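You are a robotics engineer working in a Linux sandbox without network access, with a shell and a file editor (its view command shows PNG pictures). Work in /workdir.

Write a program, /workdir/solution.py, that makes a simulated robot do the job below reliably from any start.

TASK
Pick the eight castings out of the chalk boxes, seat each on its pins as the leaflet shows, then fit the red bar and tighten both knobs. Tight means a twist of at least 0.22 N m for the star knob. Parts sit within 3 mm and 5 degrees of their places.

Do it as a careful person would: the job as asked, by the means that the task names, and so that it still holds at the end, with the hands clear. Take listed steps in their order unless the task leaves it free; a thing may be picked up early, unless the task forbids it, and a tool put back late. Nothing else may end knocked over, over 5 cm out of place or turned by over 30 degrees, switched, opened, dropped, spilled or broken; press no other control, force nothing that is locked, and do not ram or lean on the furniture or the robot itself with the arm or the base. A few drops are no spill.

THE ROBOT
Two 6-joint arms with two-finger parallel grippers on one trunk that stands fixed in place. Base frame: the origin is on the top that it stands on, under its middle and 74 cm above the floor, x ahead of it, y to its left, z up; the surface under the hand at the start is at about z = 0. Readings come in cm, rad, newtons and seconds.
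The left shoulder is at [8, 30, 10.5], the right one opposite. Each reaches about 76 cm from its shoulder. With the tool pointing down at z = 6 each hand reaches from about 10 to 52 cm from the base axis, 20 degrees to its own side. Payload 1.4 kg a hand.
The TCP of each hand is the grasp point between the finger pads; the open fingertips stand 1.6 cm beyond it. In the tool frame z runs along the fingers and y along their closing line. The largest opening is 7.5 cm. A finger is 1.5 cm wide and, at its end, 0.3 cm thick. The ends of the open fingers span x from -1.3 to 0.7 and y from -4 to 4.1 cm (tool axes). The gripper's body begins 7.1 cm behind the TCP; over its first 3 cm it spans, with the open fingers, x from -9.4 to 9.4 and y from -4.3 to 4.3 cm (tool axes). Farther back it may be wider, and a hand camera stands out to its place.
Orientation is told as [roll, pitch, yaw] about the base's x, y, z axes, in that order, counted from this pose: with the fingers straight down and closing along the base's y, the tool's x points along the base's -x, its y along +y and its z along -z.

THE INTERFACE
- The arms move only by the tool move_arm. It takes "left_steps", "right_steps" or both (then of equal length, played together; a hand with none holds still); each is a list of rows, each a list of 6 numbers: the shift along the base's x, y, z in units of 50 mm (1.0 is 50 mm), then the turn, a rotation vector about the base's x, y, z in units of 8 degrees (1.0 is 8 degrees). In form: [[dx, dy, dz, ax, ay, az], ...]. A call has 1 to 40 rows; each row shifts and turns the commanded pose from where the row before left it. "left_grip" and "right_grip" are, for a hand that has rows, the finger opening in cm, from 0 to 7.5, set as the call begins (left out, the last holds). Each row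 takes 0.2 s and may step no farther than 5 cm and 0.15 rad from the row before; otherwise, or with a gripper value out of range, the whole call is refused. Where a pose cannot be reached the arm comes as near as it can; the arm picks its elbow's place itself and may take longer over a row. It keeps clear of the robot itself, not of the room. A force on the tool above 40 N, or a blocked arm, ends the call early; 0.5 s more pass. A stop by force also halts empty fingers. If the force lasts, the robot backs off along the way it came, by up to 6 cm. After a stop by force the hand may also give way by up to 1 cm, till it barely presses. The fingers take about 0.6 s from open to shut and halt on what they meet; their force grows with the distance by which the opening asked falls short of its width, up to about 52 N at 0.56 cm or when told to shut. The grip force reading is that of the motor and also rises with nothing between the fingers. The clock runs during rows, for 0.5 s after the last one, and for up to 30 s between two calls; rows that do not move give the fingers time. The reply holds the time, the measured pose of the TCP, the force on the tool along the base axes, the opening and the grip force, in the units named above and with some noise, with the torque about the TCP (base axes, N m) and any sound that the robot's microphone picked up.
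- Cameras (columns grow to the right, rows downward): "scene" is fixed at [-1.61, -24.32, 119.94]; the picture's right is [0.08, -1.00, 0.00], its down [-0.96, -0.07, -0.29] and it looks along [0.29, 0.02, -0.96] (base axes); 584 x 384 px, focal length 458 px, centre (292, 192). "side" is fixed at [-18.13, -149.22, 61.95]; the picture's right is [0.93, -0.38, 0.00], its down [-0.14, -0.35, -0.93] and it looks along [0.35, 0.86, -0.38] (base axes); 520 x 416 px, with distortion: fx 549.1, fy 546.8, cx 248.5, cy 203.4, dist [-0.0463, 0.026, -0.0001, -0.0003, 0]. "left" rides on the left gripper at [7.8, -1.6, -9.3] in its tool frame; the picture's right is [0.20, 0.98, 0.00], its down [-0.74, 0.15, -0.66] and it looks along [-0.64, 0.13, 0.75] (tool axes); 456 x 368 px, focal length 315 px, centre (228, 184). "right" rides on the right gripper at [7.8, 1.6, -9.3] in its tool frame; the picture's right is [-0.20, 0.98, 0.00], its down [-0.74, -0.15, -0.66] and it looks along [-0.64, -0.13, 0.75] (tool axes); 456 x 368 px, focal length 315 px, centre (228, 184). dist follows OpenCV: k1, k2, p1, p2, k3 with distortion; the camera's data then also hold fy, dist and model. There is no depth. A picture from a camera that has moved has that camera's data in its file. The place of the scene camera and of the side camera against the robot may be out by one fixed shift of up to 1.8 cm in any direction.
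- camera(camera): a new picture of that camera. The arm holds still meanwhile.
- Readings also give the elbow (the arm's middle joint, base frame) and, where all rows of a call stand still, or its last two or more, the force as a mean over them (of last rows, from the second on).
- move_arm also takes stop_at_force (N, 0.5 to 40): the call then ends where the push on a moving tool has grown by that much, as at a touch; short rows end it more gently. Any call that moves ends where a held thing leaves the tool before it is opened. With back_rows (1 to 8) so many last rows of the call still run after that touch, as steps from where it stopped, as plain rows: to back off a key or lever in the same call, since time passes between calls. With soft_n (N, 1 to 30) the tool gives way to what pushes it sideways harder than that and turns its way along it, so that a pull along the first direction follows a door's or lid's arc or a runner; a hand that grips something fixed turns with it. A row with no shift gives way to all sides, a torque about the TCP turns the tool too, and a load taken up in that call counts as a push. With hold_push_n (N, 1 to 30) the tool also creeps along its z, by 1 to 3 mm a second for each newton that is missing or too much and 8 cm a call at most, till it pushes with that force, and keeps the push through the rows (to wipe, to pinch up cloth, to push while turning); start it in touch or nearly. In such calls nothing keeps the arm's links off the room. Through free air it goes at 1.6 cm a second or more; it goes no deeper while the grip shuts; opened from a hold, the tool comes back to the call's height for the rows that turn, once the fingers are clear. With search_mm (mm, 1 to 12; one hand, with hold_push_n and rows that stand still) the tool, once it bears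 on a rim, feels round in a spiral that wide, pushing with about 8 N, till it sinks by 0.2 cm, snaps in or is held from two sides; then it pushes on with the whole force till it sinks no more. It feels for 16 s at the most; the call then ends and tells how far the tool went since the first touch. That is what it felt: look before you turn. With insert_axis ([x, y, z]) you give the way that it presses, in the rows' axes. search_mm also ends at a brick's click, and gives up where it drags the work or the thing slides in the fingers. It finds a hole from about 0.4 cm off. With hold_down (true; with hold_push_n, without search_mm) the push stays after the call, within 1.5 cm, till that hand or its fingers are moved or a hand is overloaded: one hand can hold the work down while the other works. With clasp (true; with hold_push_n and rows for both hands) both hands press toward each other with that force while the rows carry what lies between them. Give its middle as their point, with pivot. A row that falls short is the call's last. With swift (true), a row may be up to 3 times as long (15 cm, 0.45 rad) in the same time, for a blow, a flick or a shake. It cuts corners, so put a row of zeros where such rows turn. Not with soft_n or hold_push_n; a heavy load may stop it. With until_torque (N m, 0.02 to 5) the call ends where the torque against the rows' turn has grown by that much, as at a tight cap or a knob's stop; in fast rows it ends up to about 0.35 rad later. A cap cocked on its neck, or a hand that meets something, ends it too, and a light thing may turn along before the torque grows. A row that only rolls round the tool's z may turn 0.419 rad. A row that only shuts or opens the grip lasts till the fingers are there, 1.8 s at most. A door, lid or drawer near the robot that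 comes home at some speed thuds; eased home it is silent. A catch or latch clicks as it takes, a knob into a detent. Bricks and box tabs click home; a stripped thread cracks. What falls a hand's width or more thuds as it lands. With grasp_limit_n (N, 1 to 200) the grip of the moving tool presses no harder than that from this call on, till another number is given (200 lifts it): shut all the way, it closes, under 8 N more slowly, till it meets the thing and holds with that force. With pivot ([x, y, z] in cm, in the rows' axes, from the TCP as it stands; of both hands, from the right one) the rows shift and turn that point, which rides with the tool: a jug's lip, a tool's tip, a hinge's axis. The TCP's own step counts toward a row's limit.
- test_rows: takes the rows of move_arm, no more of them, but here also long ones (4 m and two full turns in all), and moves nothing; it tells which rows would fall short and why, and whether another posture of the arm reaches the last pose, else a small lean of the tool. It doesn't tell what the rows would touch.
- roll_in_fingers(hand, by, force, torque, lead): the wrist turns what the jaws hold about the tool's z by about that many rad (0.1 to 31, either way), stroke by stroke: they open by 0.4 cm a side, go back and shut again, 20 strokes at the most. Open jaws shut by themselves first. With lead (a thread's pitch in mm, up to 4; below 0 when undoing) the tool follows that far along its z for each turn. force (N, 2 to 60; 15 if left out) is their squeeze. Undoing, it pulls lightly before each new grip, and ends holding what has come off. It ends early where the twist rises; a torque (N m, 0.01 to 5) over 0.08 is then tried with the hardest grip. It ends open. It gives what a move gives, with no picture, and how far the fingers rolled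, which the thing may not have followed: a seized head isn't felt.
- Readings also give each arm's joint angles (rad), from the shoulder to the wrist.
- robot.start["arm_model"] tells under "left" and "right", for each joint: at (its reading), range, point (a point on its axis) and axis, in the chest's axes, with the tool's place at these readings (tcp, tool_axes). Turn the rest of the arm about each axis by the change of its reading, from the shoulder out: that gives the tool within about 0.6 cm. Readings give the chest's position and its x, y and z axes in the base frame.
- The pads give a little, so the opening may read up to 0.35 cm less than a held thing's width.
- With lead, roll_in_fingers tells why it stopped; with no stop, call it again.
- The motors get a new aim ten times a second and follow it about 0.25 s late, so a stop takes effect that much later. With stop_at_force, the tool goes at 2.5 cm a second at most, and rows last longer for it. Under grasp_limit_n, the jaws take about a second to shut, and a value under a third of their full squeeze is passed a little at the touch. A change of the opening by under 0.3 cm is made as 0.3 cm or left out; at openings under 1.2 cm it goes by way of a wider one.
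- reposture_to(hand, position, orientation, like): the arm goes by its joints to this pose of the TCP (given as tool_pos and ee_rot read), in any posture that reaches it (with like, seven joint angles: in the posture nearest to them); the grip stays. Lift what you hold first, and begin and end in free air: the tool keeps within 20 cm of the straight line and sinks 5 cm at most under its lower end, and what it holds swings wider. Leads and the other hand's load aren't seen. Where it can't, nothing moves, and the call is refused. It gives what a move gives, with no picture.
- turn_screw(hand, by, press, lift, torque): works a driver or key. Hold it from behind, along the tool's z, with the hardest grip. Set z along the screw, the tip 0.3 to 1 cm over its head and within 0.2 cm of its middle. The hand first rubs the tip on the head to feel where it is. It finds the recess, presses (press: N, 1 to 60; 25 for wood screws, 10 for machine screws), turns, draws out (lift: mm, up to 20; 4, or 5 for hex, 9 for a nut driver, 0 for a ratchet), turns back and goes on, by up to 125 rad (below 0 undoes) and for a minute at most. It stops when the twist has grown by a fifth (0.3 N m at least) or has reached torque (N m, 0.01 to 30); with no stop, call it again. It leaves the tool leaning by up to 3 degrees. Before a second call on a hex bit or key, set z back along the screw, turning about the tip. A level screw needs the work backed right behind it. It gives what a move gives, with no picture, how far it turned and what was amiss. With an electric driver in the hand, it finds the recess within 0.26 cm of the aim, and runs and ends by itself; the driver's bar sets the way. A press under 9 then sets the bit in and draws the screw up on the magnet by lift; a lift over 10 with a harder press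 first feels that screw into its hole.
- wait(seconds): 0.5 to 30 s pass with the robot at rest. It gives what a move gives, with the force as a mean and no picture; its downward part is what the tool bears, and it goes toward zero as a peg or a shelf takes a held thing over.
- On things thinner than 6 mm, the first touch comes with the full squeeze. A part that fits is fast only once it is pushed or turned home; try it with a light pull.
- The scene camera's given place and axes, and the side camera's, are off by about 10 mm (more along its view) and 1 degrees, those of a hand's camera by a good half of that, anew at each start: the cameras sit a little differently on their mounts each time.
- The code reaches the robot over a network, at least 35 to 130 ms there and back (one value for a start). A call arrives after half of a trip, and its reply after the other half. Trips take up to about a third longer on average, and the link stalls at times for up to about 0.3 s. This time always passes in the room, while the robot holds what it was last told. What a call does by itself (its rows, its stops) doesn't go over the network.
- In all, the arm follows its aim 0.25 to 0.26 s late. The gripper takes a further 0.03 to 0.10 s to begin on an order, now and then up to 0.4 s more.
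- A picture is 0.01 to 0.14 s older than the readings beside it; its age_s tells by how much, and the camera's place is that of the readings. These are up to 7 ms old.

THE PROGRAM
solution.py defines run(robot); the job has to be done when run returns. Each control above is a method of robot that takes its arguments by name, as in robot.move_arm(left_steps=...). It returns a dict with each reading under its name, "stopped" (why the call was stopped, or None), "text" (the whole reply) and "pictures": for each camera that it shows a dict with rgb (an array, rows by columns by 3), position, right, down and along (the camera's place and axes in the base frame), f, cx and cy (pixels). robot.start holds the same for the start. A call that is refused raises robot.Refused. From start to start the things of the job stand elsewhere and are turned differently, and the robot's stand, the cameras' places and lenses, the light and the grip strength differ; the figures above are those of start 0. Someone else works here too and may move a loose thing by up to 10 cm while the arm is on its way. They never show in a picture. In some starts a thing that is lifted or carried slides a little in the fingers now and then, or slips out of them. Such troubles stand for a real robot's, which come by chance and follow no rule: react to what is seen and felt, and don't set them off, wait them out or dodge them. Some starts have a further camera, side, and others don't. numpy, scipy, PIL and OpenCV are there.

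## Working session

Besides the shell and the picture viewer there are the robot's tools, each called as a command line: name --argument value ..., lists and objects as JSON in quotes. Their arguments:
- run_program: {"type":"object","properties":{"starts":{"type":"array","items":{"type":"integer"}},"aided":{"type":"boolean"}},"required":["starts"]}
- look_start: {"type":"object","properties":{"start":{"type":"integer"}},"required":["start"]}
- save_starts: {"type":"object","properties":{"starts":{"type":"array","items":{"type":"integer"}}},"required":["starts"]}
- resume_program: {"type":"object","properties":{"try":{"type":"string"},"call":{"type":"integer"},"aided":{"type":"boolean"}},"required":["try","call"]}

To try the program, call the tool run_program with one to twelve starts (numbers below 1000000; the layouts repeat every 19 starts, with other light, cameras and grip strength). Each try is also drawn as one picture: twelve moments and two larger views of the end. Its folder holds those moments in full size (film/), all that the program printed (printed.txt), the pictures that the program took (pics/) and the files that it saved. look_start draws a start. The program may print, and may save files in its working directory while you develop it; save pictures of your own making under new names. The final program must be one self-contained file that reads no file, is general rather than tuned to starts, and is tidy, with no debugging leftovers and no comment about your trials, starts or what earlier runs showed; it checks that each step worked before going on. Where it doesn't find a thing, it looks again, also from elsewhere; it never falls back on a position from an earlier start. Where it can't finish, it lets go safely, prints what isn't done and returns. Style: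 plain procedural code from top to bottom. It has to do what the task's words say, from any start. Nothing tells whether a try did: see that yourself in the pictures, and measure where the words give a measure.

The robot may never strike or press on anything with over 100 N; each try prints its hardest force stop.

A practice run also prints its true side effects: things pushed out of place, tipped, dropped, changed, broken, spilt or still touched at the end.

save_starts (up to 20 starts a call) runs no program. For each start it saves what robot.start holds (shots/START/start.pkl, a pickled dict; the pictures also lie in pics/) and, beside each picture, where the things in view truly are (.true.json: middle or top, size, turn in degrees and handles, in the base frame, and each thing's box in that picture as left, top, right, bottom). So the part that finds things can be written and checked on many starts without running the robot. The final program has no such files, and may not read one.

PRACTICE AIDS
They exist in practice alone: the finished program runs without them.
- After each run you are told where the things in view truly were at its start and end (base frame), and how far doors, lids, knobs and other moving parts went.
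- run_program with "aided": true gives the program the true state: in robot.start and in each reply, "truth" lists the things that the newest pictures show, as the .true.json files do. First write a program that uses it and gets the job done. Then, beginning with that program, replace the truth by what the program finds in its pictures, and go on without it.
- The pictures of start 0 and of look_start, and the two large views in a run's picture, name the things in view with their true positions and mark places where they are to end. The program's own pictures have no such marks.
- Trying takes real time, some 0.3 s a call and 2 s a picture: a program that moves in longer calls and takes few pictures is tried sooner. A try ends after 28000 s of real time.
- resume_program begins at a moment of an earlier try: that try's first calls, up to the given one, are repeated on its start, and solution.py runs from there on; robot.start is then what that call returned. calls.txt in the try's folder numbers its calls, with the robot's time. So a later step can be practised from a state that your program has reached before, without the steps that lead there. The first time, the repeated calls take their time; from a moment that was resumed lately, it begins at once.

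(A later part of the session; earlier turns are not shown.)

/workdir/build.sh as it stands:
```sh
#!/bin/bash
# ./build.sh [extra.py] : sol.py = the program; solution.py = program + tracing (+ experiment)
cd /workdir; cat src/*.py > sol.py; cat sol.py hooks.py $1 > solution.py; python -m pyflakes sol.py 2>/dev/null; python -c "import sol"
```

```bash
cd /workdir && ./build.sh && cp sol.py solution.py && cp sol.py sol_v20.py && cat src/00_head.py src/10_geom.py
```

```text
"""Load the pin jig: seat eight castings, fit the red keeper bar, tighten both star knobs.

Lengths are in cm and angles in rad. A pose is a 4 x 4 matrix. The scene camera gives the rough
places. The hand cameras give the exact ones: they see the fingers, the thing between them and
the yellow outlines on the jig in one picture, so the arms' own errors drop out.
"""
import cv2
import numpy as np
from numpy.linalg import inv, norm
from scipy.ndimage import map_coordinates
from scipy.optimize import minimize
from scipy.spatial.distance import cdist
from scipy.spatial.transform import Rotation

DEG = np.pi / 180
PIXEL_WEIGHT = 0.5

# ---------------------------------------------------------------- the robot

SIDES = ("left", "right")
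BASE = {"left": (6.0, 30.0), "right": (6.0, -30.0)}
SHOULDER_Z, SHOULDER_OUT, UPPER_ARM, FOREARM = 10.5, 2.0, 26.4, (24.5, 6.0)
WRIST, HAND, TCP_OUT = 7.39, 16.64, 4.4
DOWN = np.diag([-1.0, 1.0, -1.0, 1.0])
JOINT_RANGE = {"left": np.array([[-1.7, -1.2, 0.6, -1.5, -1.45, -2.03], [2.55, 2.0, 3.0, 1.52, 1.45, 2.03]]),
               "right": np.array([[-2.55, -1.2, 0.6, -1.5, -1.45, -2.03], [1.7, 2.0, 3.0, 1.52, 1.45, 2.03]])}
# Friction makes a joint trail its command by about TRAIL; LEVER is its distance from the tool.
TRAIL = np.array([0.4, 1.35, 1.2, 1.25, 0.97, 0.8]) * DEG
LEVER = np.array([40.0, 40.0, 36.0, 25.0, 18.0, 8.0])
# How far each joint gives, per cm of lever, under the weight of the bar.
GIVE = np.array([0.0, 0.05, 0.03, 0.3, 0.3, 0.3]) * DEG
# Postures of the left arm: drawn in, turned out of the other's way, and out of the scene camera's view.
TUCKED = np.array([0.0, 0.0, 1.55, 1.35, 0.0, 0.0])
ASIDE = np.array([1.1, 0.0, 1.55, 1.35, 0.0, 0.0])
AWAY = np.array([2.45, 0.5, 1.2, 1.2, 0.0, 0.0])
OPEN, TIP = 7.5, 1.6
# Limits of the grip force, in N.
GENTLE, FIRM = 5.0, 200.0
# The hand may lean about its closing line, fingers outward, to reach farther.
LEANS = np.array([-24, -16, -8, 0, 8, 16, 24, 32, 38, 44]) * DEG
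CAMERA_AT, VIEW_RAY = np.array([7.8, 0.0, -9.3]), np.array([-0.49, 0.0, 0.872])
# A finger's outline as its camera sees it, in tool axes, y counted from the gripping face.
FINGER_OUTLINE = np.array([[0.52, 2.23, -4.33], [0.57, 0.85, -1.17], [0.62, 0.31, 1.56],
                           [0.56, 0.05, 1.5], [-0.55, 0.04, 1.46], [-2.81, 0.12, -0.99]])
# Its cross sections: z, least x, greatest x, inner y, outer y.
FINGER_SECTIONS = [(1.55, -0.55, 0.62, 0.0, 0.3), (-1.15, -2.9, 0.6, 0.05, 0.85),
                   (-4.3, -5.8, 0.7, 0.15, 2.3), (-7.0, -7.5, 0.9, 0.3, 3.6)]
# The arms refuse poses at which one of these balls (x, y, z, radius in tool axes) meets the robot's
# body, taken as upright rounded boxes: x, y, half length, half width, height, rounding.
GUARDS = np.array([(x, way * y, z, radius) for way in (-1, 1) for x, y, z, radius in
                   [(0.3, 4.9, -2.8, 1.3), (-0.5, 3.4, -4.8, 3.3), (-4.8, 0.6, -7.4, 6.9), (-4.8, 6.2, -5.6, 1.3),
                    (8.9, 2.0, -9.4, 2.0)]])
BODY = [(6, 30, 0, 0, 10.65, 5.8), (6, 30, 4.0, 11.8, 3.7, 0), (6, -30, 0, 0, 10.65, 5.8), (6, -30, 4.0, 11.8, 3.7, 0),
        (0, 0, 0, 0, 100, 4.0)]
POST_ROOM = 7.5

# ---------------------------------------------------------------- the work

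# A casting is a set of bosses (x, y, radius, bore radius) joined by webs (boss, boss, half
# width at each end). Boss 0 lies under the bar; x points from there to the edge of the jig.
CASTING_HEIGHT, WEB_HEIGHT, WEB_RIB = 2.0, 1.1, (0.25, 1.5)
SHAPES = {
    "steering arm": dict(bosses=[(0, 0, 1.1, 0.5), (3.4, 0, 1.1, 0.5), (8.2, 2.6, 1.2, 0.6)],
                         webs=[(0, 1, 0.92, 0.92), (1, 2, 0.92, 0.72)], pinned=[0, 2]),
    "hub carrier": dict(bosses=[(0, 0, 1.1, 0.5), (4.4, 0, 2.1, 1.3), (8.4, 2.4, 0.9, 0.4)],
                        webs=[(0, 1, 0.82, 1.3), (1, 2, 1.1, 0.61)], pinned=[0, 1]),
    "drop link": dict(bosses=[(0, 0, 1.1, 0.5), (8.0, 0, 1.5, 0.8)],
                      webs=[(0, 1, 0.71, 0.9)], pinned=[0, 1]),
    "caliper bracket": dict(bosses=[(0, 0, 1.1, 0.5), (8.4, 0, 1.1, 0.5), (3.0, 2.9, 1.0, 0.4)],
                            webs=[(0, 1, 0.61, 0.61), (1, 2, 0.61, 0.61), (0, 2, 0.61, 0.61)], pinned=[0, 1]),
    "wishbone": dict(bosses=[(0, 0, 1.1, 0.5), (7.8, 1.8, 1.0, 0.5), (7.8, -1.8, 1.0, 0.5)],
                     webs=[(0, 1, 0.62, 0.62), (0, 2, 0.62, 0.62)], pinned=[0, 1, 2]),
}
# Where the jaws take each shape: x, y, the directions of the jaws' faces in degrees, width, cost.
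# Grips that cost ROUGH_GRIP or more serve mainly to move a casting to a handier place.
ROUGH_GRIP, SECOND_MOVE = 2.0, 40.0
GRIPS = {
    "steering arm": [(5.4, 1.1, [28], 1.7, 0.2), (3.37, 0.12, [14], 2.3, 0.6), (8.3, 2.65, [8, 48], 2.4, 2.0),
                     (8.4, 2.7, [-5, 62], 2.5, 3.0), (-0.2, 0, [-15, 15], 2.3, 2.5), (-0.3, 0, [-30, 30], 2.4, 3.5)],
    "hub carrier": [(4.4, 0, [5, 15, 25], 4.2, 0.0), (4.4, 0, [-5, 35], 4.2, 0.4), (4.4, 0, [-15, 45], 4.2, 1.0),
                    (4.4, 0, [-25, 55], 4.3, 2.5)],
    "drop link": [(4.2, 0, [0], 1.65, 0.0), (8.0, 0, [-25, -12, 12, 25], 3.0, 2.0), (8.2, 0, [-40, 40], 3.1, 3.0)],
    "caliper bracket": [(3.0, 1.65, [0], 4.5, 0.0), (3.0, 1.6, [-10, 10], 4.6, 2.0), (8.6, 0, [-28, -14], 2.4, 3.0),
                        (-0.3, -0.1, [22, 37], 2.5, 3.5)],
    "wishbone": [(4.8, 0, [0], 3.9, 0.0), (7.8, 0, [0], 5.6, 2.0), (-0.2, 0, [-15, 15], 2.3, 3.0),
                 (-0.3, 0, [-30, 30], 2.4, 4.0)],
}
# The jaws open by SPARE more than a grip's width; where there is no room for that, by LEAST_SPARE.
SPARE, LEAST_SPARE = 2.0, 1.0
# A fallen thing may be met with the jaws turned by this much about their x and z.
SKEWS = np.array([(0, 0), (20, 0), (-20, 0), (0, 15), (0, -15)]) * DEG
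# The nests in the leaflet's order: shape, hand (-1 is its mirror image), row, y on the jig.
NESTS = {
    "far steering arm": ("steering arm", 1, 1, 9.48), "far hub carrier": ("hub carrier", -1, 1, 4.21),
    "drop link": ("drop link", 1, 1, -3.61), "far caliper bracket": ("caliper bracket", -1, 1, -9.43),
    "near caliper bracket": ("caliper bracket", 1, -1, 12.23), "wishbone": ("wishbone", 1, -1, 3.61),
    "near steering arm": ("steering arm", -1, -1, -4.97), "near hub carrier": ("hub carrier", 1, -1, -10.23),
}
ROW_X, OUTLINE_GAP = 1.52, 0.1
# The jig's origin is the middle of its plate's top.
PLATE_HALF, PLATE_TOP = (12.5, 17.8), 1.2
PAD_TOP, INNER_PIN_TOP, PIN_TOP, POST_TOP, STUD_TOP, STUD_Y = 0.6, 2.4, 3.7, 2.6, 4.5, 15.8
PAD_OUT, JIG_CELL = 0.35, 0.05
RIM_IN, RIM_OUT, RIM_Z, RING_POINTS = 0.01, 0.04, 0.03, 28
BAR_HALF, BAR_THICK, RIB_HALF, RIB_TOP = (17.2, 2.2), 0.8, (11.0, 0.6), 2.4
KNOB_HEIGHT, KNOB_HUB, STAR_FOOT, STAR_CORE, LOBE_OUT, LOBE_RADIUS = 2.7, 0.8, 1.57, 1.39, 1.376, 0.53
# A knob drops by LEAD_IN onto its stud before the thread takes. It is turned on to TIGHT (N m).
LEAD_IN, PITCH, TIGHT, KNOB_OPENING = 0.33, 0.125, 0.6, 5.8
# A thing is lined up HOVER over its pins. If it doesn't go on, it is aimed a little aside the next time.
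HOVER = 0.5
NUDGES = [(0, 0), (0, 0), (0.17, 0), (-0.17, 0), (0, 0.17), (0, -0.17)]
# How far from its nest a thing may seem to lie, along its own axes, when it is on its pins.
IN_NEST = {"casting": (0.35, 0.35, 0.35), "bar": (0.8, 0.35, 0.5), "knob": (0.5, 0.5, 0.5)}
LEAFLET_SLOPE, WALL_X = 2.75, 75.0
# The robot's post and the feet of its arms: x, y, radius, height.
FIXTURES = [(0, 0, 6.5, 4.0), (0, 0, 4.0, 100.0), (6, 30, 5.5, 30.0), (6, -30, 5.5, 30.0)]
FOOT_PLATE = (3.6, 11.4)
# The height maps: corner and number of cells.
MAP, MAP_CELL = (np.array([-30.0, -105.0]), (440, 840)), 0.25
# Where things are looked for: corner and size, and how far at most to either side of the jig.
TABLE, TABLE_HALF = (np.array([-10.0, -90.0]), (85, 180)), 66.0

# ---------------------------------------------------------------- the belief

# One vector holds what the hand cameras teach: the jig's x, y, yaw and z, the x, y and yaw of the
# loose thing in view, and for each arm six joint offsets, two sags and the camera's tilt.
JIG_AT, LOOSE_AT = slice(0, 4), slice(4, 7)
ARM_AT = {"left": slice(7, 18), "right": slice(18, 29)}
DOUBT = np.r_[4.0, 4.0, 0.05, 0.1, 4.0, 4.0, 0.5, np.tile(np.repeat([2.0, 0.7, 0.6], [6, 2, 3]) * DEG, 2)]
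VIEW_NOISE = np.array([0.3 * DEG] * 3 + [0.12] * 3)
# The views that calibrate an arm: x and y on the jig, and the hand's turn in degrees.
JIG_VIEWS = [(0, 0, 0), (-4, 8, -70), (4, -8, 70), (4, 8, 0), (-4, -8, 0)]
# How far a fit may stray from its prior, for a thing on the table and for one in the hand.
ON_TABLE = np.array([0.015, 0.015, 0.1, 0.6, 0.6, 0.3])
IN_HAND = np.array([0.03, 0.03, 0.1, 0.3, 0.3, 0.1])


# ---------------------------------------------------------------- poses

def turn(x=0.0, y=0.0, z=0.0):
    """The pose that turns by this rotation vector."""
    T = np.eye(4)
    T[:3, :3] = cv2.Rodrigues(np.array([x, y, z], float))[0]
    return T


def shift(x=0.0, y=0.0, z=0.0):
    T = np.eye(4)
    T[:3, 3] = x, y, z
    return T


def flat(x, y, yaw, z=0.0):
    """The pose of a thing that lies level."""
    return shift(x, y, z) @ turn(z=yaw)


def twist(v):
    """The pose of six numbers: rotation vector, then shift."""
    return shift(*v[3:6]) @ turn(*v[:3])


def untwist(T):
    return np.r_[Rotation.from_matrix(T[:3, :3]).as_rotvec(), T[:3, 3]]


def yaw_of(T):
    return np.arctan2(T[1, 0] - T[0, 1], T[0, 0] + T[1, 1])


def tilt_of(T):
    return np.arccos(np.clip(T[2, 2], -1, 1))


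def levelled(T, z=None):
    return flat(T[0, 3], T[1, 3], yaw_of(T), T[2, 3] if z is None else z)


def apply(T, points):
    return np.asarray(points) @ T[:3, :3].T + T[:3, 3]


def apply_each(poses, points):
    return np.swapaxes(poses[..., :3, :3] @ points.T + poses[..., :3, 3:], -1, -2)


def at_height(xy, z):
    xy = np.asarray(xy, float)
    return np.concatenate([xy, np.broadcast_to(z, xy.shape[:-1])[..., None]], -1)


def spokes(count):
    angles = np.arange(count) * 2 * np.pi / count
    return np.c_[np.cos(angles), np.sin(angles)]


def hinge(axis, angles):
    """A stack of poses that turn about the x, y or z axis (0, 1, 2)."""
    T = np.tile(np.eye(4), np.shape(angles) + (1, 1))
    i, j = (axis + 1) % 3, (axis + 2) % 3
    T[..., i, i] = T[..., j, j] = np.cos(angles)
    T[..., j, i], T[..., i, j] = np.sin(angles), -np.sin(angles)
    return T


def forward(side, q):
    """The tool's pose at joint angles (azimuth, shoulder, elbow, pitch, yaw, roll), or a stack of such."""
    azimuth, shoulder, elbow, pitch, yaw, roll = np.moveaxis(q, -1, 0)
    return (shift(*BASE[side], SHOULDER_Z) @ hinge(2, azimuth) @ shift(SHOULDER_OUT) @ hinge(1, shoulder)
            @ shift(z=UPPER_ARM) @ hinge(1, elbow - np.pi / 2) @ shift(FOREARM[0], 0, FOREARM[1])
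            @ hinge(1, pitch - np.pi / 2) @ shift(z=-WRIST) @ hinge(0, yaw) @ shift(z=-HAND)
            @ hinge(2, roll) @ shift(-TCP_OUT) @ DOWN)


def inverse(side, T):
    """The joint angles for one tool pose or a stack of them. Too far a pose gives a straight elbow."""
    x, z = T[..., :3, 0], T[..., :3, 2]
    w = T[..., :3, 3] - TCP_OUT * x - HAND * z - [*BASE[side], SHOULDER_Z]
    azimuth = np.arctan2(w[..., 1], w[..., 0])
    c, s = np.cos(azimuth), np.sin(azimuth)
    yaw = np.arcsin(np.clip(c * z[..., 1] - s * z[..., 0], -1, 1))
    pitch = np.arctan2(-c * z[..., 0] - s * z[..., 1], -z[..., 2])
    ahead = np.stack([c * np.cos(pitch), s * np.cos(pitch), -np.sin(pitch)], -1)
    roll = np.arctan2(-(x * np.cross(ahead, z)).sum(-1), -(x * ahead).sum(-1))
    r = np.hypot(w[..., 0], w[..., 1]) - SHOULDER_OUT + WRIST * np.sin(pitch)
    h = w[..., 2] + WRIST * np.cos(pitch)
    length = np.hypot(*FOREARM)
    bend = np.arccos(np.clip((r * r + h * h - UPPER_ARM ** 2 - length ** 2) / (2 * UPPER_ARM * length), -1, 1))
    shoulder = np.arctan2(r, h) - np.arctan2(length * np.sin(bend), UPPER_ARM + length * np.cos(bend))
    elbow = bend + np.arctan2(FOREARM[1], FOREARM[0])
    return np.stack([azimuth, shoulder, elbow, pitch + np.pi - shoulder - elbow, yaw, roll], -1)
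```

run_program --starts '[266,267,268,269,270,271,272,273,274,275,276,277]'

```text
start 266: the program ran to its end; ended at 1198 s after 539 calls; force stops 0; side effects: none; picture: runs/021_start266/film.png
truly, at the start (base frame, cm): left-hand steering arm middle [35.5, -70.9, 1.0], turned -126.0 degrees; right-hand hub carrier middle [8.8, -13.2, 1.0], turned -136.0 degrees; drop link middle [29.6, 23.8, 1.0], turned -66.0 degrees; right-hand caliper bracket middle [13.3, -53.4, 1.0], turned 97.0 degrees; left-hand caliper bracket middle [32.9, 2.0, 1.0], turned -108.0 degrees; wishbone middle [45.4, -49.8, 1.0], turned 66.0 degrees; right-hand steering arm middle [11.7, 15.3, 1.0], turned -167.0 degrees; left-hand hub carrier middle [50.8, -72.1, 1.0], turned -7.0 degrees; keeper bar middle [50.5, -19.4, 1.2], turned -90.0 degrees; star knob middle [50.0, 12.3, 1.4], turned 14.0 degrees; star knob middle [63.4, -58.9, 1.4], turned 2.0 degrees; calculator middle [66.5, 31.0, 1.0], turned -102.0 degrees
truly, at the end (base frame, cm): left-hand steering arm middle [37.7, -14.2, 2.8], turned -90.0 degrees; right-hand hub carrier middle [37.6, -21.4, 2.8], turned -90.0 degrees; drop link middle [37.7, -28.6, 2.8], turned -90.0 degrees; right-hand caliper bracket middle [37.7, -35.8, 2.8], turned -90.0 degrees; left-hand caliper bracket middle [26.3, -14.2, 2.8], turned 90.0 degrees; wishbone middle [26.6, -21.4, 2.8], turned 90.0 degrees; right-hand steering arm middle [26.4, -28.6, 2.8], turned 90.0 degrees; left-hand hub carrier middle [26.4, -35.8, 2.8], turned 90.0 degrees; keeper bar middle [32.0, -25.1, 5.0], turned -90.0 degrees; star knob middle [32.0, -9.2, 6.0], turned -44.0 degrees; star knob middle [32.0, -40.8, 6.0], turned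 -1.0 degrees
Done: castings seated, bar fitted, both knobs tight.

start 267: the program ran to its end; ended at 1211 s after 556 calls; force stops 0; side effects: none; picture: runs/021_start267/film.png
truly, at the start (base frame, cm): left-hand steering arm middle [26.4, -60.5, 1.0], turned 120.0 degrees; right-hand hub carrier middle [13.1, -13.8, 1.0], turned -16.0 degrees; drop link middle [47.5, 15.2, 1.0], turned 165.0 degrees; right-hand caliper bracket middle [17.0, -47.1, 1.0], turned 106.0 degrees; left-hand caliper bracket middle [45.1, -1.8, 1.0], turned 72.0 degrees; wishbone middle [54.3, -50.2, 1.0], turned -71.0 degrees; right-hand steering arm middle [9.0, 10.3, 1.0], turned 0.0 degrees; left-hand hub carrier middle [7.7, -63.1, 1.0], turned -151.0 degrees; keeper bar middle [47.9, -26.5, 1.2], turned -93.0 degrees; star knob middle [37.8, 7.0, 1.4], turned 147.0 degrees; star knob middle [46.4, -68.8, 1.4], turned 44.0 degrees; pin jig leaflet middle [65.0, -19.0, 13.3], turned -91.0 degrees; calculator middle [66.5, 31.0, 1.0], turned -102.0 degrees
truly, at the end (base frame, cm): left-hand steering arm middle [37.7, -14.2, 2.8], turned -90.0 degrees; right-hand hub carrier middle [37.6, -21.4, 2.8], turned -90.0 degrees; drop link middle [37.7, -28.6, 2.8], turned -90.0 degrees; right-hand caliper bracket middle [37.7, -35.8, 2.8], turned -90.0 degrees; left-hand caliper bracket middle [26.3, -14.2, 2.8], turned 90.0 degrees; wishbone middle [26.7, -21.4, 2.8], turned 90.0 degrees; right-hand steering arm middle [26.4, -28.6, 2.8], turned 90.0 degrees; left-hand hub carrier middle [26.4, -35.8, 2.8], turned 90.0 degrees; keeper bar middle [32.0, -25.0, 5.0], turned -90.0 degrees; star knob middle [32.0, -9.2, 6.0], turned 118.0 degrees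; star knob middle [32.0, -40.8, 6.0], turned 60.0 degrees
Done: castings seated, bar fitted, both knobs tight.

start 268: the program ran to its end; ended at 1195 s after 536 calls; force stops 0; side effects: none; picture: runs/021_start268/film.png
truly, at the start (base frame, cm): left-hand steering arm middle [44.0, -63.0, 1.0], turned 89.0 degrees; right-hand hub carrier middle [4.7, -12.2, 1.0], turned 85.0 degrees; drop link middle [49.4, 16.4, 1.0], turned -91.0 degrees; right-hand caliper bracket middle [8.4, -62.0, 1.0], turned 105.0 degrees; left-hand caliper bracket middle [31.8, 4.1, 1.0], turned 34.0 degrees; wishbone middle [31.2, -62.6, 1.0], turned -173.0 degrees; right-hand steering arm middle [16.3, 11.1, 1.0], turned 66.0 degrees; left-hand hub carrier middle [29.9, -49.2, 1.0], turned -12.0 degrees; keeper bar middle [48.7, -32.6, 1.2], turned -90.0 degrees; star knob middle [60.9, 2.9, 1.4], turned 85.0 degrees; star knob middle [52.9, -56.5, 1.4], turned 111.0 degrees; calculator middle [66.5, 31.0, 1.0], turned -102.0 degrees
truly, at the end (base frame, cm): left-hand steering arm middle [37.6, -14.2, 2.8], turned -90.0 degrees; right-hand hub carrier middle [37.6, -21.4, 2.8], turned -90.0 degrees; drop link middle [37.7, -28.6, 2.8], turned -90.0 degrees; right-hand caliper bracket middle [37.7, -35.8, 2.8], turned -90.0 degrees; left-hand caliper bracket middle [26.3, -14.2, 2.8], turned 90.0 degrees; wishbone middle [26.7, -21.4, 2.8], turned 90.0 degrees; right-hand steering arm middle [26.4, -28.6, 2.8], turned 90.0 degrees; left-hand hub carrier middle [26.4, -35.8, 2.8], turned 90.0 degrees; keeper bar middle [32.0, -25.1, 5.0], turned 90.0 degrees; star knob middle [32.0, -9.2, 6.0], turned -7.0 degrees; star knob middle [32.0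, -40.8, 6.0], turned 119.0 degrees
Done: castings seated, bar fitted, both knobs tight.

start 269: the program ran to its end; ended at 1450 s after 647 calls; force stops 0; side effects: none; picture: runs/021_start269/film.png
truly, at the start (base frame, cm): left-hand steering arm middle [57.3, -21.1, 1.0], turned -175.0 degrees; right-hand hub carrier middle [9.7, 11.4, 1.0], turned -149.0 degrees; drop link middle [47.5, 49.7, 1.0], turned 154.0 degrees; right-hand caliper bracket middle [17.5, -13.2, 1.0], turned -105.0 degrees; left-hand caliper bracket middle [32.6, 39.1, 1.0], turned -64.0 degrees; wishbone middle [46.8, -28.8, 1.0], turned 161.0 degrees; right-hand steering arm middle [22.9, 60.3, 1.0], turned 21.0 degrees; left-hand hub carrier middle [35.5, -15.5, 1.0], turned 138.0 degrees; keeper bar middle [48.9, 16.1, 1.2], turned -85.0 degrees; star knob middle [37.4, 54.6, 1.4], turned 3.0 degrees; star knob middle [47.1, -7.4, 1.4], turned 49.0 degrees; pin jig leaflet middle [64.6, 12.6, 13.3], turned -92.0 degrees; tape measure middle [68.5, -46.0, 3.3], turned -60.0 degrees
truly, at the end (base frame, cm): left-hand steering arm middle [37.7, 20.8, 2.8], turned -90.0 degrees; right-hand hub carrier middle [37.7, 13.6, 2.8], turned -90.0 degrees; drop link middle [37.7, 6.4, 2.8], turned -90.0 degrees; right-hand caliper bracket middle [37.7, -0.8, 2.8], turned -90.0 degrees; left-hand caliper bracket middle [26.3, 20.8, 2.8], turned 90.0 degrees; wishbone middle [26.7, 13.6, 2.8], turned 90.0 degrees; right-hand steering arm middle [26.4, 6.4, 2.8], turned 90.0 degrees; left-hand hub carrier middle [26.4, -0.8, 2.8], turned 90.0 degrees; keeper bar middle [32.0, 10.0, 5.0], turned -90.0 degrees; star knob middle [32.0, 25.8, 6.0], turned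 12.0 degrees; star knob middle [32.0, -5.8, 6.0], turned 77.0 degrees
Done: castings seated, bar fitted, both knobs tight.

start 270: the program ran to its end; ended at 1128 s after 496 calls; force stops 0; side effects: none; picture: runs/021_start270/film.png
truly, at the start (base frame, cm): left-hand steering arm middle [27.4, -43.0, 1.0], turned 166.0 degrees; right-hand hub carrier middle [14.3, 14.9, 1.0], turned 26.0 degrees; drop link middle [32.4, 48.3, 1.0], turned 177.0 degrees; right-hand caliper bracket middle [37.7, -28.9, 1.0], turned 68.0 degrees; left-hand caliper bracket middle [37.6, 18.7, 1.0], turned -46.0 degrees; wishbone middle [38.0, -38.6, 1.0], turned 96.0 degrees; right-hand steering arm middle [21.5, 42.4, 1.0], turned 131.0 degrees; left-hand hub carrier middle [14.6, -47.1, 1.0], turned -141.0 degrees; keeper bar middle [49.4, -3.3, 1.2], turned -91.0 degrees; star knob middle [40.1, 38.6, 1.4], turned 107.0 degrees; star knob middle [52.4, -30.3, 1.4], turned -66.0 degrees; calculator middle [66.5, 51.0, 1.0], turned -102.0 degrees; pin jig leaflet middle [64.7, -0.4, 13.3], turned -91.0 degrees
truly, at the end (base frame, cm): left-hand steering arm middle [37.7, 5.8, 2.8], turned -90.0 degrees; right-hand hub carrier middle [37.6, -1.4, 2.8], turned -90.0 degrees; drop link middle [37.7, -8.6, 2.8], turned -90.0 degrees; right-hand caliper bracket middle [37.7, -15.8, 2.8], turned -90.0 degrees; left-hand caliper bracket middle [26.3, 5.8, 2.8], turned 90.0 degrees; wishbone middle [26.7, -1.4, 2.8], turned 90.0 degrees; right-hand steering arm middle [26.4, -8.6, 2.8], turned 90.0 degrees; left-hand hub carrier middle [26.4, -15.8, 2.8], turned 90.0 degrees; keeper bar middle [32.1, -5.0, 5.0], turned -90.0 degrees; star knob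 middle [32.0, 10.8, 6.0], turned -3.0 degrees; star knob middle [32.0, -20.8, 6.0], turned 165.0 degrees
Done: castings seated, bar fitted, both knobs tight.

start 271: the program ran to its end; ended at 1132 s after 499 calls; force stops 0; side effects: none; picture: runs/021_start271/film.png
truly, at the start (base frame, cm): left-hand steering arm middle [23.6, -12.0, 1.0], turned -86.0 degrees; right-hand hub carrier middle [32.5, 43.0, 1.0], turned -84.0 degrees; drop link middle [21.6, 66.5, 1.0], turned 27.0 degrees; right-hand caliper bracket middle [24.6, -3.5, 1.0], turned -85.0 degrees; left-hand caliper bracket middle [38.8, 51.1, 1.0], turned 94.0 degrees; wishbone middle [59.5, -7.3, 1.0], turned 107.0 degrees; right-hand steering arm middle [21.3, 53.5, 1.0], turned 28.0 degrees; left-hand hub carrier middle [22.3, -31.5, 1.0], turned 134.0 degrees; keeper bar middle [42.4, 12.4, 1.2], turned -90.0 degrees; star knob middle [12.5, 40.2, 1.4], turned -178.0 degrees; star knob middle [38.0, -19.4, 1.4], turned -25.0 degrees; tape measure middle [63.5, -36.0, 3.3], turned -60.0 degrees
truly, at the end (base frame, cm): left-hand steering arm middle [32.6, 30.8, 2.8], turned -90.0 degrees; right-hand hub carrier middle [32.6, 23.6, 2.8], turned -90.0 degrees; drop link middle [32.7, 16.4, 2.8], turned -90.0 degrees; right-hand caliper bracket middle [32.7, 9.2, 2.8], turned -90.0 degrees; left-hand caliper bracket middle [21.3, 30.8, 2.8], turned 90.0 degrees; wishbone middle [21.6, 23.6, 2.8], turned 90.0 degrees; right-hand steering arm middle [21.3, 16.5, 2.8], turned 90.0 degrees; left-hand hub carrier middle [21.4, 9.2, 2.8], turned 90.0 degrees; keeper bar middle [27.0, 20.1, 5.0], turned -90.0 degrees; star knob middle [27.0, 35.8, 6.0], turned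 163.0 degrees; star knob middle [27.0, 4.2, 6.0], turned 30.0 degrees
Done: castings seated, bar fitted, both knobs tight.

start 272: the program ran to its end; ended at 1212 s after 528 calls; force stops 0; side effects: none; picture: runs/021_start272/film.png
truly, at the start (base frame, cm): left-hand steering arm middle [41.5, -34.0, 1.0], turned 105.0 degrees; right-hand hub carrier middle [45.0, 28.2, 1.0], turned 87.0 degrees; drop link middle [9.8, 7.5, 1.0], turned -21.0 degrees; right-hand caliper bracket middle [25.3, -45.7, 1.0], turned -169.0 degrees; left-hand caliper bracket middle [32.0, 20.2, 1.0], turned 31.0 degrees; wishbone middle [22.8, -34.6, 1.0], turned -96.0 degrees; right-hand steering arm middle [23.6, 31.8, 1.0], turned 110.0 degrees; left-hand hub carrier middle [5.3, -45.7, 1.0], turned 46.0 degrees; keeper bar middle [45.6, -4.8, 1.2], turned -84.0 degrees; star knob middle [22.1, 12.6, 1.4], turned -172.0 degrees; star knob middle [44.0, -45.3, 1.4], turned -82.0 degrees; pin jig leaflet middle [60.9, -10.0, 13.3], turned -90.0 degrees; calculator middle [61.5, 46.0, 1.0], turned -102.0 degrees; tape measure middle [63.5, -66.0, 3.3], turned -60.0 degrees
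truly, at the end (base frame, cm): left-hand steering arm middle [32.7, 0.8, 2.8], turned -90.0 degrees; right-hand hub carrier middle [32.6, -6.4, 2.8], turned -90.0 degrees; drop link middle [32.8, -13.6, 2.8], turned -90.0 degrees; right-hand caliper bracket middle [32.7, -20.8, 2.8], turned -90.0 degrees; left-hand caliper bracket middle [21.3, 0.8, 2.8], turned 90.0 degrees; wishbone middle [21.6, -6.4, 2.8], turned 90.0 degrees; right-hand steering arm middle [21.3, -13.6, 2.8], turned 90.0 degrees; left-hand hub carrier middle [21.4, -20.8, 2.8], turned 90.0 degrees; keeper bar middle [27.1, -9.9, 5.0], turned -90.0 degrees; star knob middle [27.0, 5.8, 6.0], turned 88.0 degrees; star knob middle [27.0, -25.8, 6.0], turned -16.0 degrees
Done: castings seated, bar fitted, both knobs tight.

start 273: the program ran to its end; ended at 1234 s after 541 calls; force stops 0; side effects: none; picture: runs/021_start273/film.png
truly, at the start (base frame, cm): left-hand steering arm middle [41.1, -43.8, 1.0], turned 86.0 degrees; right-hand hub carrier middle [14.1, 14.7, 1.0], turned 118.0 degrees; drop link middle [29.8, 32.1, 1.0], turned -53.0 degrees; right-hand caliper bracket middle [23.6, -15.0, 1.0], turned 78.0 degrees; left-hand caliper bracket middle [45.0, 30.5, 1.0], turned 106.0 degrees; wishbone middle [21.7, -35.4, 1.0], turned 70.0 degrees; right-hand steering arm middle [20.7, 48.6, 1.0], turned -165.0 degrees; left-hand hub carrier middle [53.2, -26.6, 1.0], turned 3.0 degrees; keeper bar middle [47.7, 1.4, 1.2], turned -89.0 degrees; star knob middle [48.5, 38.9, 1.4], turned 92.0 degrees; star knob middle [41.2, -21.0, 1.4], turned 118.0 degrees; pin jig leaflet middle [66.4, 11.3, 13.3], turned -92.0 degrees; tape measure middle [68.5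, -51.0, 3.3], turned -60.0 degrees; calculator middle [66.5, 61.0, 1.0], turned -102.0 degrees
truly, at the end (base frame, cm): left-hand steering arm middle [37.7, 15.8, 2.8], turned -90.0 degrees; right-hand hub carrier middle [37.6, 8.6, 2.8], turned -90.0 degrees; drop link middle [37.7, 1.4, 2.8], turned -90.0 degrees; right-hand caliper bracket middle [37.7, -5.8, 2.8], turned -90.0 degrees; left-hand caliper bracket middle [26.3, 15.8, 2.8], turned 90.0 degrees; wishbone middle [26.7, 8.6, 2.8], turned 90.0 degrees; right-hand steering arm middle [26.4, 1.4, 2.8], turned 90.0 degrees; left-hand hub carrier middle [26.4, -5.8, 2.8], turned 90.0 degrees; keeper bar middle [32.0, 4.9, 5.0], turned -90.0 degrees; star knob middle [32.0, 20.8, 6.0], turned 133.0 degrees; star knob middle [32.0, -10.8, 6.0], turned 120.0 degrees
Done: castings seated, bar fitted, both knobs tight.

start 274: the program ran to its end; ended at 1234 s after 552 calls; force stops 0; side effects: none; picture: runs/021_start274/film.png
truly, at the start (base frame, cm): left-hand steering arm middle [42.6, -52.4, 1.0], turned -41.0 degrees; right-hand hub carrier middle [54.2, 23.4, 1.0], turned -24.0 degrees; drop link middle [41.9, 26.9, 1.0], turned 6.0 degrees; right-hand caliper bracket middle [14.1, -42.1, 1.0], turned 91.0 degrees; left-hand caliper bracket middle [13.9, 0.5, 1.0], turned -40.0 degrees; wishbone middle [60.4, -48.9, 1.0], turned -59.0 degrees; right-hand steering arm middle [24.2, 28.9, 1.0], turned -146.0 degrees; left-hand hub carrier middle [28.4, -49.0, 1.0], turned 50.0 degrees; keeper bar middle [49.8, -6.3, 1.2], turned 95.0 degrees; star knob middle [22.6, 10.3, 1.4], turned 77.0 degrees; star knob middle [41.6, -36.3, 1.4], turned 104.0 degrees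; calculator middle [66.5, 41.0, 1.0], turned -102.0 degrees
truly, at the end (base frame, cm): left-hand steering arm middle [37.7, -4.2, 2.8], turned -90.0 degrees; right-hand hub carrier middle [37.6, -11.4, 2.8], turned -90.0 degrees; drop link middle [37.7, -18.6, 2.8], turned -90.0 degrees; right-hand caliper bracket middle [37.7, -25.8, 2.8], turned -90.0 degrees; left-hand caliper bracket middle [26.3, -4.2, 2.8], turned 90.0 degrees; wishbone middle [26.6, -11.4, 2.8], turned 90.0 degrees; right-hand steering arm middle [26.4, -18.6, 2.8], turned 90.0 degrees; left-hand hub carrier middle [26.4, -25.8, 2.8], turned 91.0 degrees; keeper bar middle [32.0, -15.1, 5.0], turned 90.0 degrees; star knob middle [32.0, 0.8, 6.0], turned 104.0 degrees; star knob middle [32.0, -30.8, 6.0], turned 149.0 degrees
Done: castings seated, bar fitted, both knobs tight.

start 275: the program ran to its end; ended at 1203 s after 525 calls; force stops 0; side effects: none; picture: runs/021_start275/film.png
truly, at the start (base frame, cm): left-hand steering arm middle [33.6, -20.0, 1.0], turned -173.0 degrees; right-hand hub carrier middle [9.9, 51.3, 1.0], turned -91.0 degrees; drop link middle [47.4, 64.7, 1.0], turned -96.0 degrees; right-hand caliper bracket middle [15.0, -1.9, 1.0], turned 137.0 degrees; left-hand caliper bracket middle [37.3, 55.5, 1.0], turned -62.0 degrees; wishbone middle [44.9, -4.0, 1.0], turned 43.0 degrees; right-hand steering arm middle [14.7, 64.8, 1.0], turned 63.0 degrees; left-hand hub carrier middle [18.9, -26.9, 1.0], turned -127.0 degrees; keeper bar middle [50.4, 27.2, 1.2], turned -90.0 degrees; star knob middle [60.9, 50.9, 1.4], turned -176.0 degrees; star knob middle [29.1, -9.4, 1.4], turned -42.0 degrees; tape measure middle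 [68.5, -31.0, 3.3], turned -60.0 degrees
truly, at the end (base frame, cm): left-hand steering arm middle [37.7, 35.8, 2.8], turned -91.0 degrees; right-hand hub carrier middle [37.6, 28.6, 2.8], turned -90.0 degrees; drop link middle [37.7, 21.4, 2.8], turned -89.0 degrees; right-hand caliper bracket middle [37.8, 14.2, 2.8], turned -90.0 degrees; left-hand caliper bracket middle [26.3, 35.8, 2.8], turned 90.0 degrees; wishbone middle [26.7, 28.6, 2.8], turned 90.0 degrees; right-hand steering arm middle [26.4, 21.4, 2.8], turned 90.0 degrees; left-hand hub carrier middle [26.4, 14.2, 2.8], turned 90.0 degrees; keeper bar middle [32.0, 24.9, 5.0], turned -90.0 degrees; star knob middle [32.0, 40.8, 6.0], turned 162.0 degrees; star knob middle [32.0, 9.2, 6.0], turned 44.0 degrees
Done: castings seated, bar fitted, both knobs tight.

start 276: the program ran to its end; ended at 1936 s after 836 calls; force stops 0; side effects: none; picture: runs/021_start276/film.png
truly, at the start (base frame, cm): left-hand steering arm middle [46.4, -68.1, 1.0], turned 18.0 degrees; right-hand hub carrier middle [28.6, 11.3, 1.0], turned -111.0 degrees; drop link middle [16.4, 2.1, 1.0], turned 173.0 degrees; right-hand caliper bracket middle [11.0, -47.9, 1.0], turned 141.0 degrees; left-hand caliper bracket middle [27.2, -2.0, 1.0], turned 145.0 degrees; wishbone middle [30.0, -55.9, 1.0], turned -117.0 degrees; right-hand steering arm middle [38.6, 25.4, 1.0], turned -177.0 degrees; left-hand hub carrier middle [16.7, -67.1, 1.0], turned 99.0 degrees; keeper bar middle [49.8, -35.8, 1.2], turned -91.0 degrees; star knob middle [50.0, -3.4, 1.4], turned -148.0 degrees; star knob middle [24.9, -46.4, 1.4], turned -97.0 degrees; calculator middle [66.5, 31.0, 1.0], turned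 -102.0 degrees
truly, at the end (base frame, cm): left-hand steering arm middle [37.7, -14.2, 2.8], turned -90.0 degrees; right-hand hub carrier middle [37.6, -21.4, 2.8], turned -90.0 degrees; drop link middle [37.7, -28.6, 2.8], turned -90.0 degrees; right-hand caliper bracket middle [37.7, -35.8, 2.8], turned -90.0 degrees; left-hand caliper bracket middle [26.3, -14.2, 2.8], turned 90.0 degrees; wishbone middle [26.7, -21.4, 2.8], turned 90.0 degrees; right-hand steering arm middle [26.3, -28.6, 2.8], turned 90.0 degrees; left-hand hub carrier middle [26.4, -35.8, 2.8], turned 90.0 degrees; keeper bar middle [32.0, -25.1, 5.0], turned 90.0 degrees; star knob middle [32.0, -9.2, 6.0], turned 17.0 degrees; star knob middle [32.0, -40.8, 6.0], turned -164.0 degrees
Done: castings seated, bar fitted, both knobs tight.

start 277: the program ran to its end; ended at 1356 s after 602 calls; force stops 0; side effects: none; picture: runs/021_start277/film.png
truly, at the start (base frame, cm): left-hand steering arm middle [42.6, -30.1, 1.0], turned -19.0 degrees; right-hand hub carrier middle [23.5, 45.2, 1.0], turned -14.0 degrees; drop link middle [15.0, 59.6, 1.0], turned 142.0 degrees; right-hand caliper bracket middle [8.6, -13.8, 1.0], turned 58.0 degrees; left-hand caliper bracket middle [48.9, 47.8, 1.0], turned -40.0 degrees; wishbone middle [28.5, -14.2, 1.0], turned -159.0 degrees; right-hand steering arm middle [2.5, 49.2, 1.0], turned 121.0 degrees; left-hand hub carrier middle [24.4, -35.7, 1.0], turned -52.0 degrees; keeper bar middle [45.2, 15.9, 1.2], turned -97.0 degrees; star knob middle [35.3, 51.6, 1.4], turned 114.0 degrees; star knob middle [53.9, -16.4, 1.4], turned -138.0 degrees; pin jig leaflet middle [61.4, 17.1, 13.3], turned -90.0 degrees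; tape measure middle [63.5, -41.0, 3.3], turned -60.0 degrees
truly, at the end (base frame, cm): left-hand steering arm middle [32.7, 25.8, 2.8], turned -90.0 degrees; right-hand hub carrier middle [32.7, 18.6, 2.8], turned -90.0 degrees; drop link middle [32.7, 11.4, 2.8], turned -90.0 degrees; right-hand caliper bracket middle [32.7, 4.2, 2.8], turned -90.0 degrees; left-hand caliper bracket middle [21.3, 25.8, 2.8], turned 90.0 degrees; wishbone middle [21.7, 18.6, 2.8], turned 90.0 degrees; right-hand steering arm middle [21.4, 11.4, 2.8], turned 90.0 degrees; left-hand hub carrier middle [21.4, 4.2, 2.8], turned 90.0 degrees; keeper bar middle [27.0, 15.1, 5.0], turned -90.0 degrees; star knob middle [27.0, 30.8, 6.0], turned 88.0 degrees; star knob middle [27.0, -0.8, 6.0], turned -164.0 degrees
Done: castings seated, bar fitted, both knobs tight.
```

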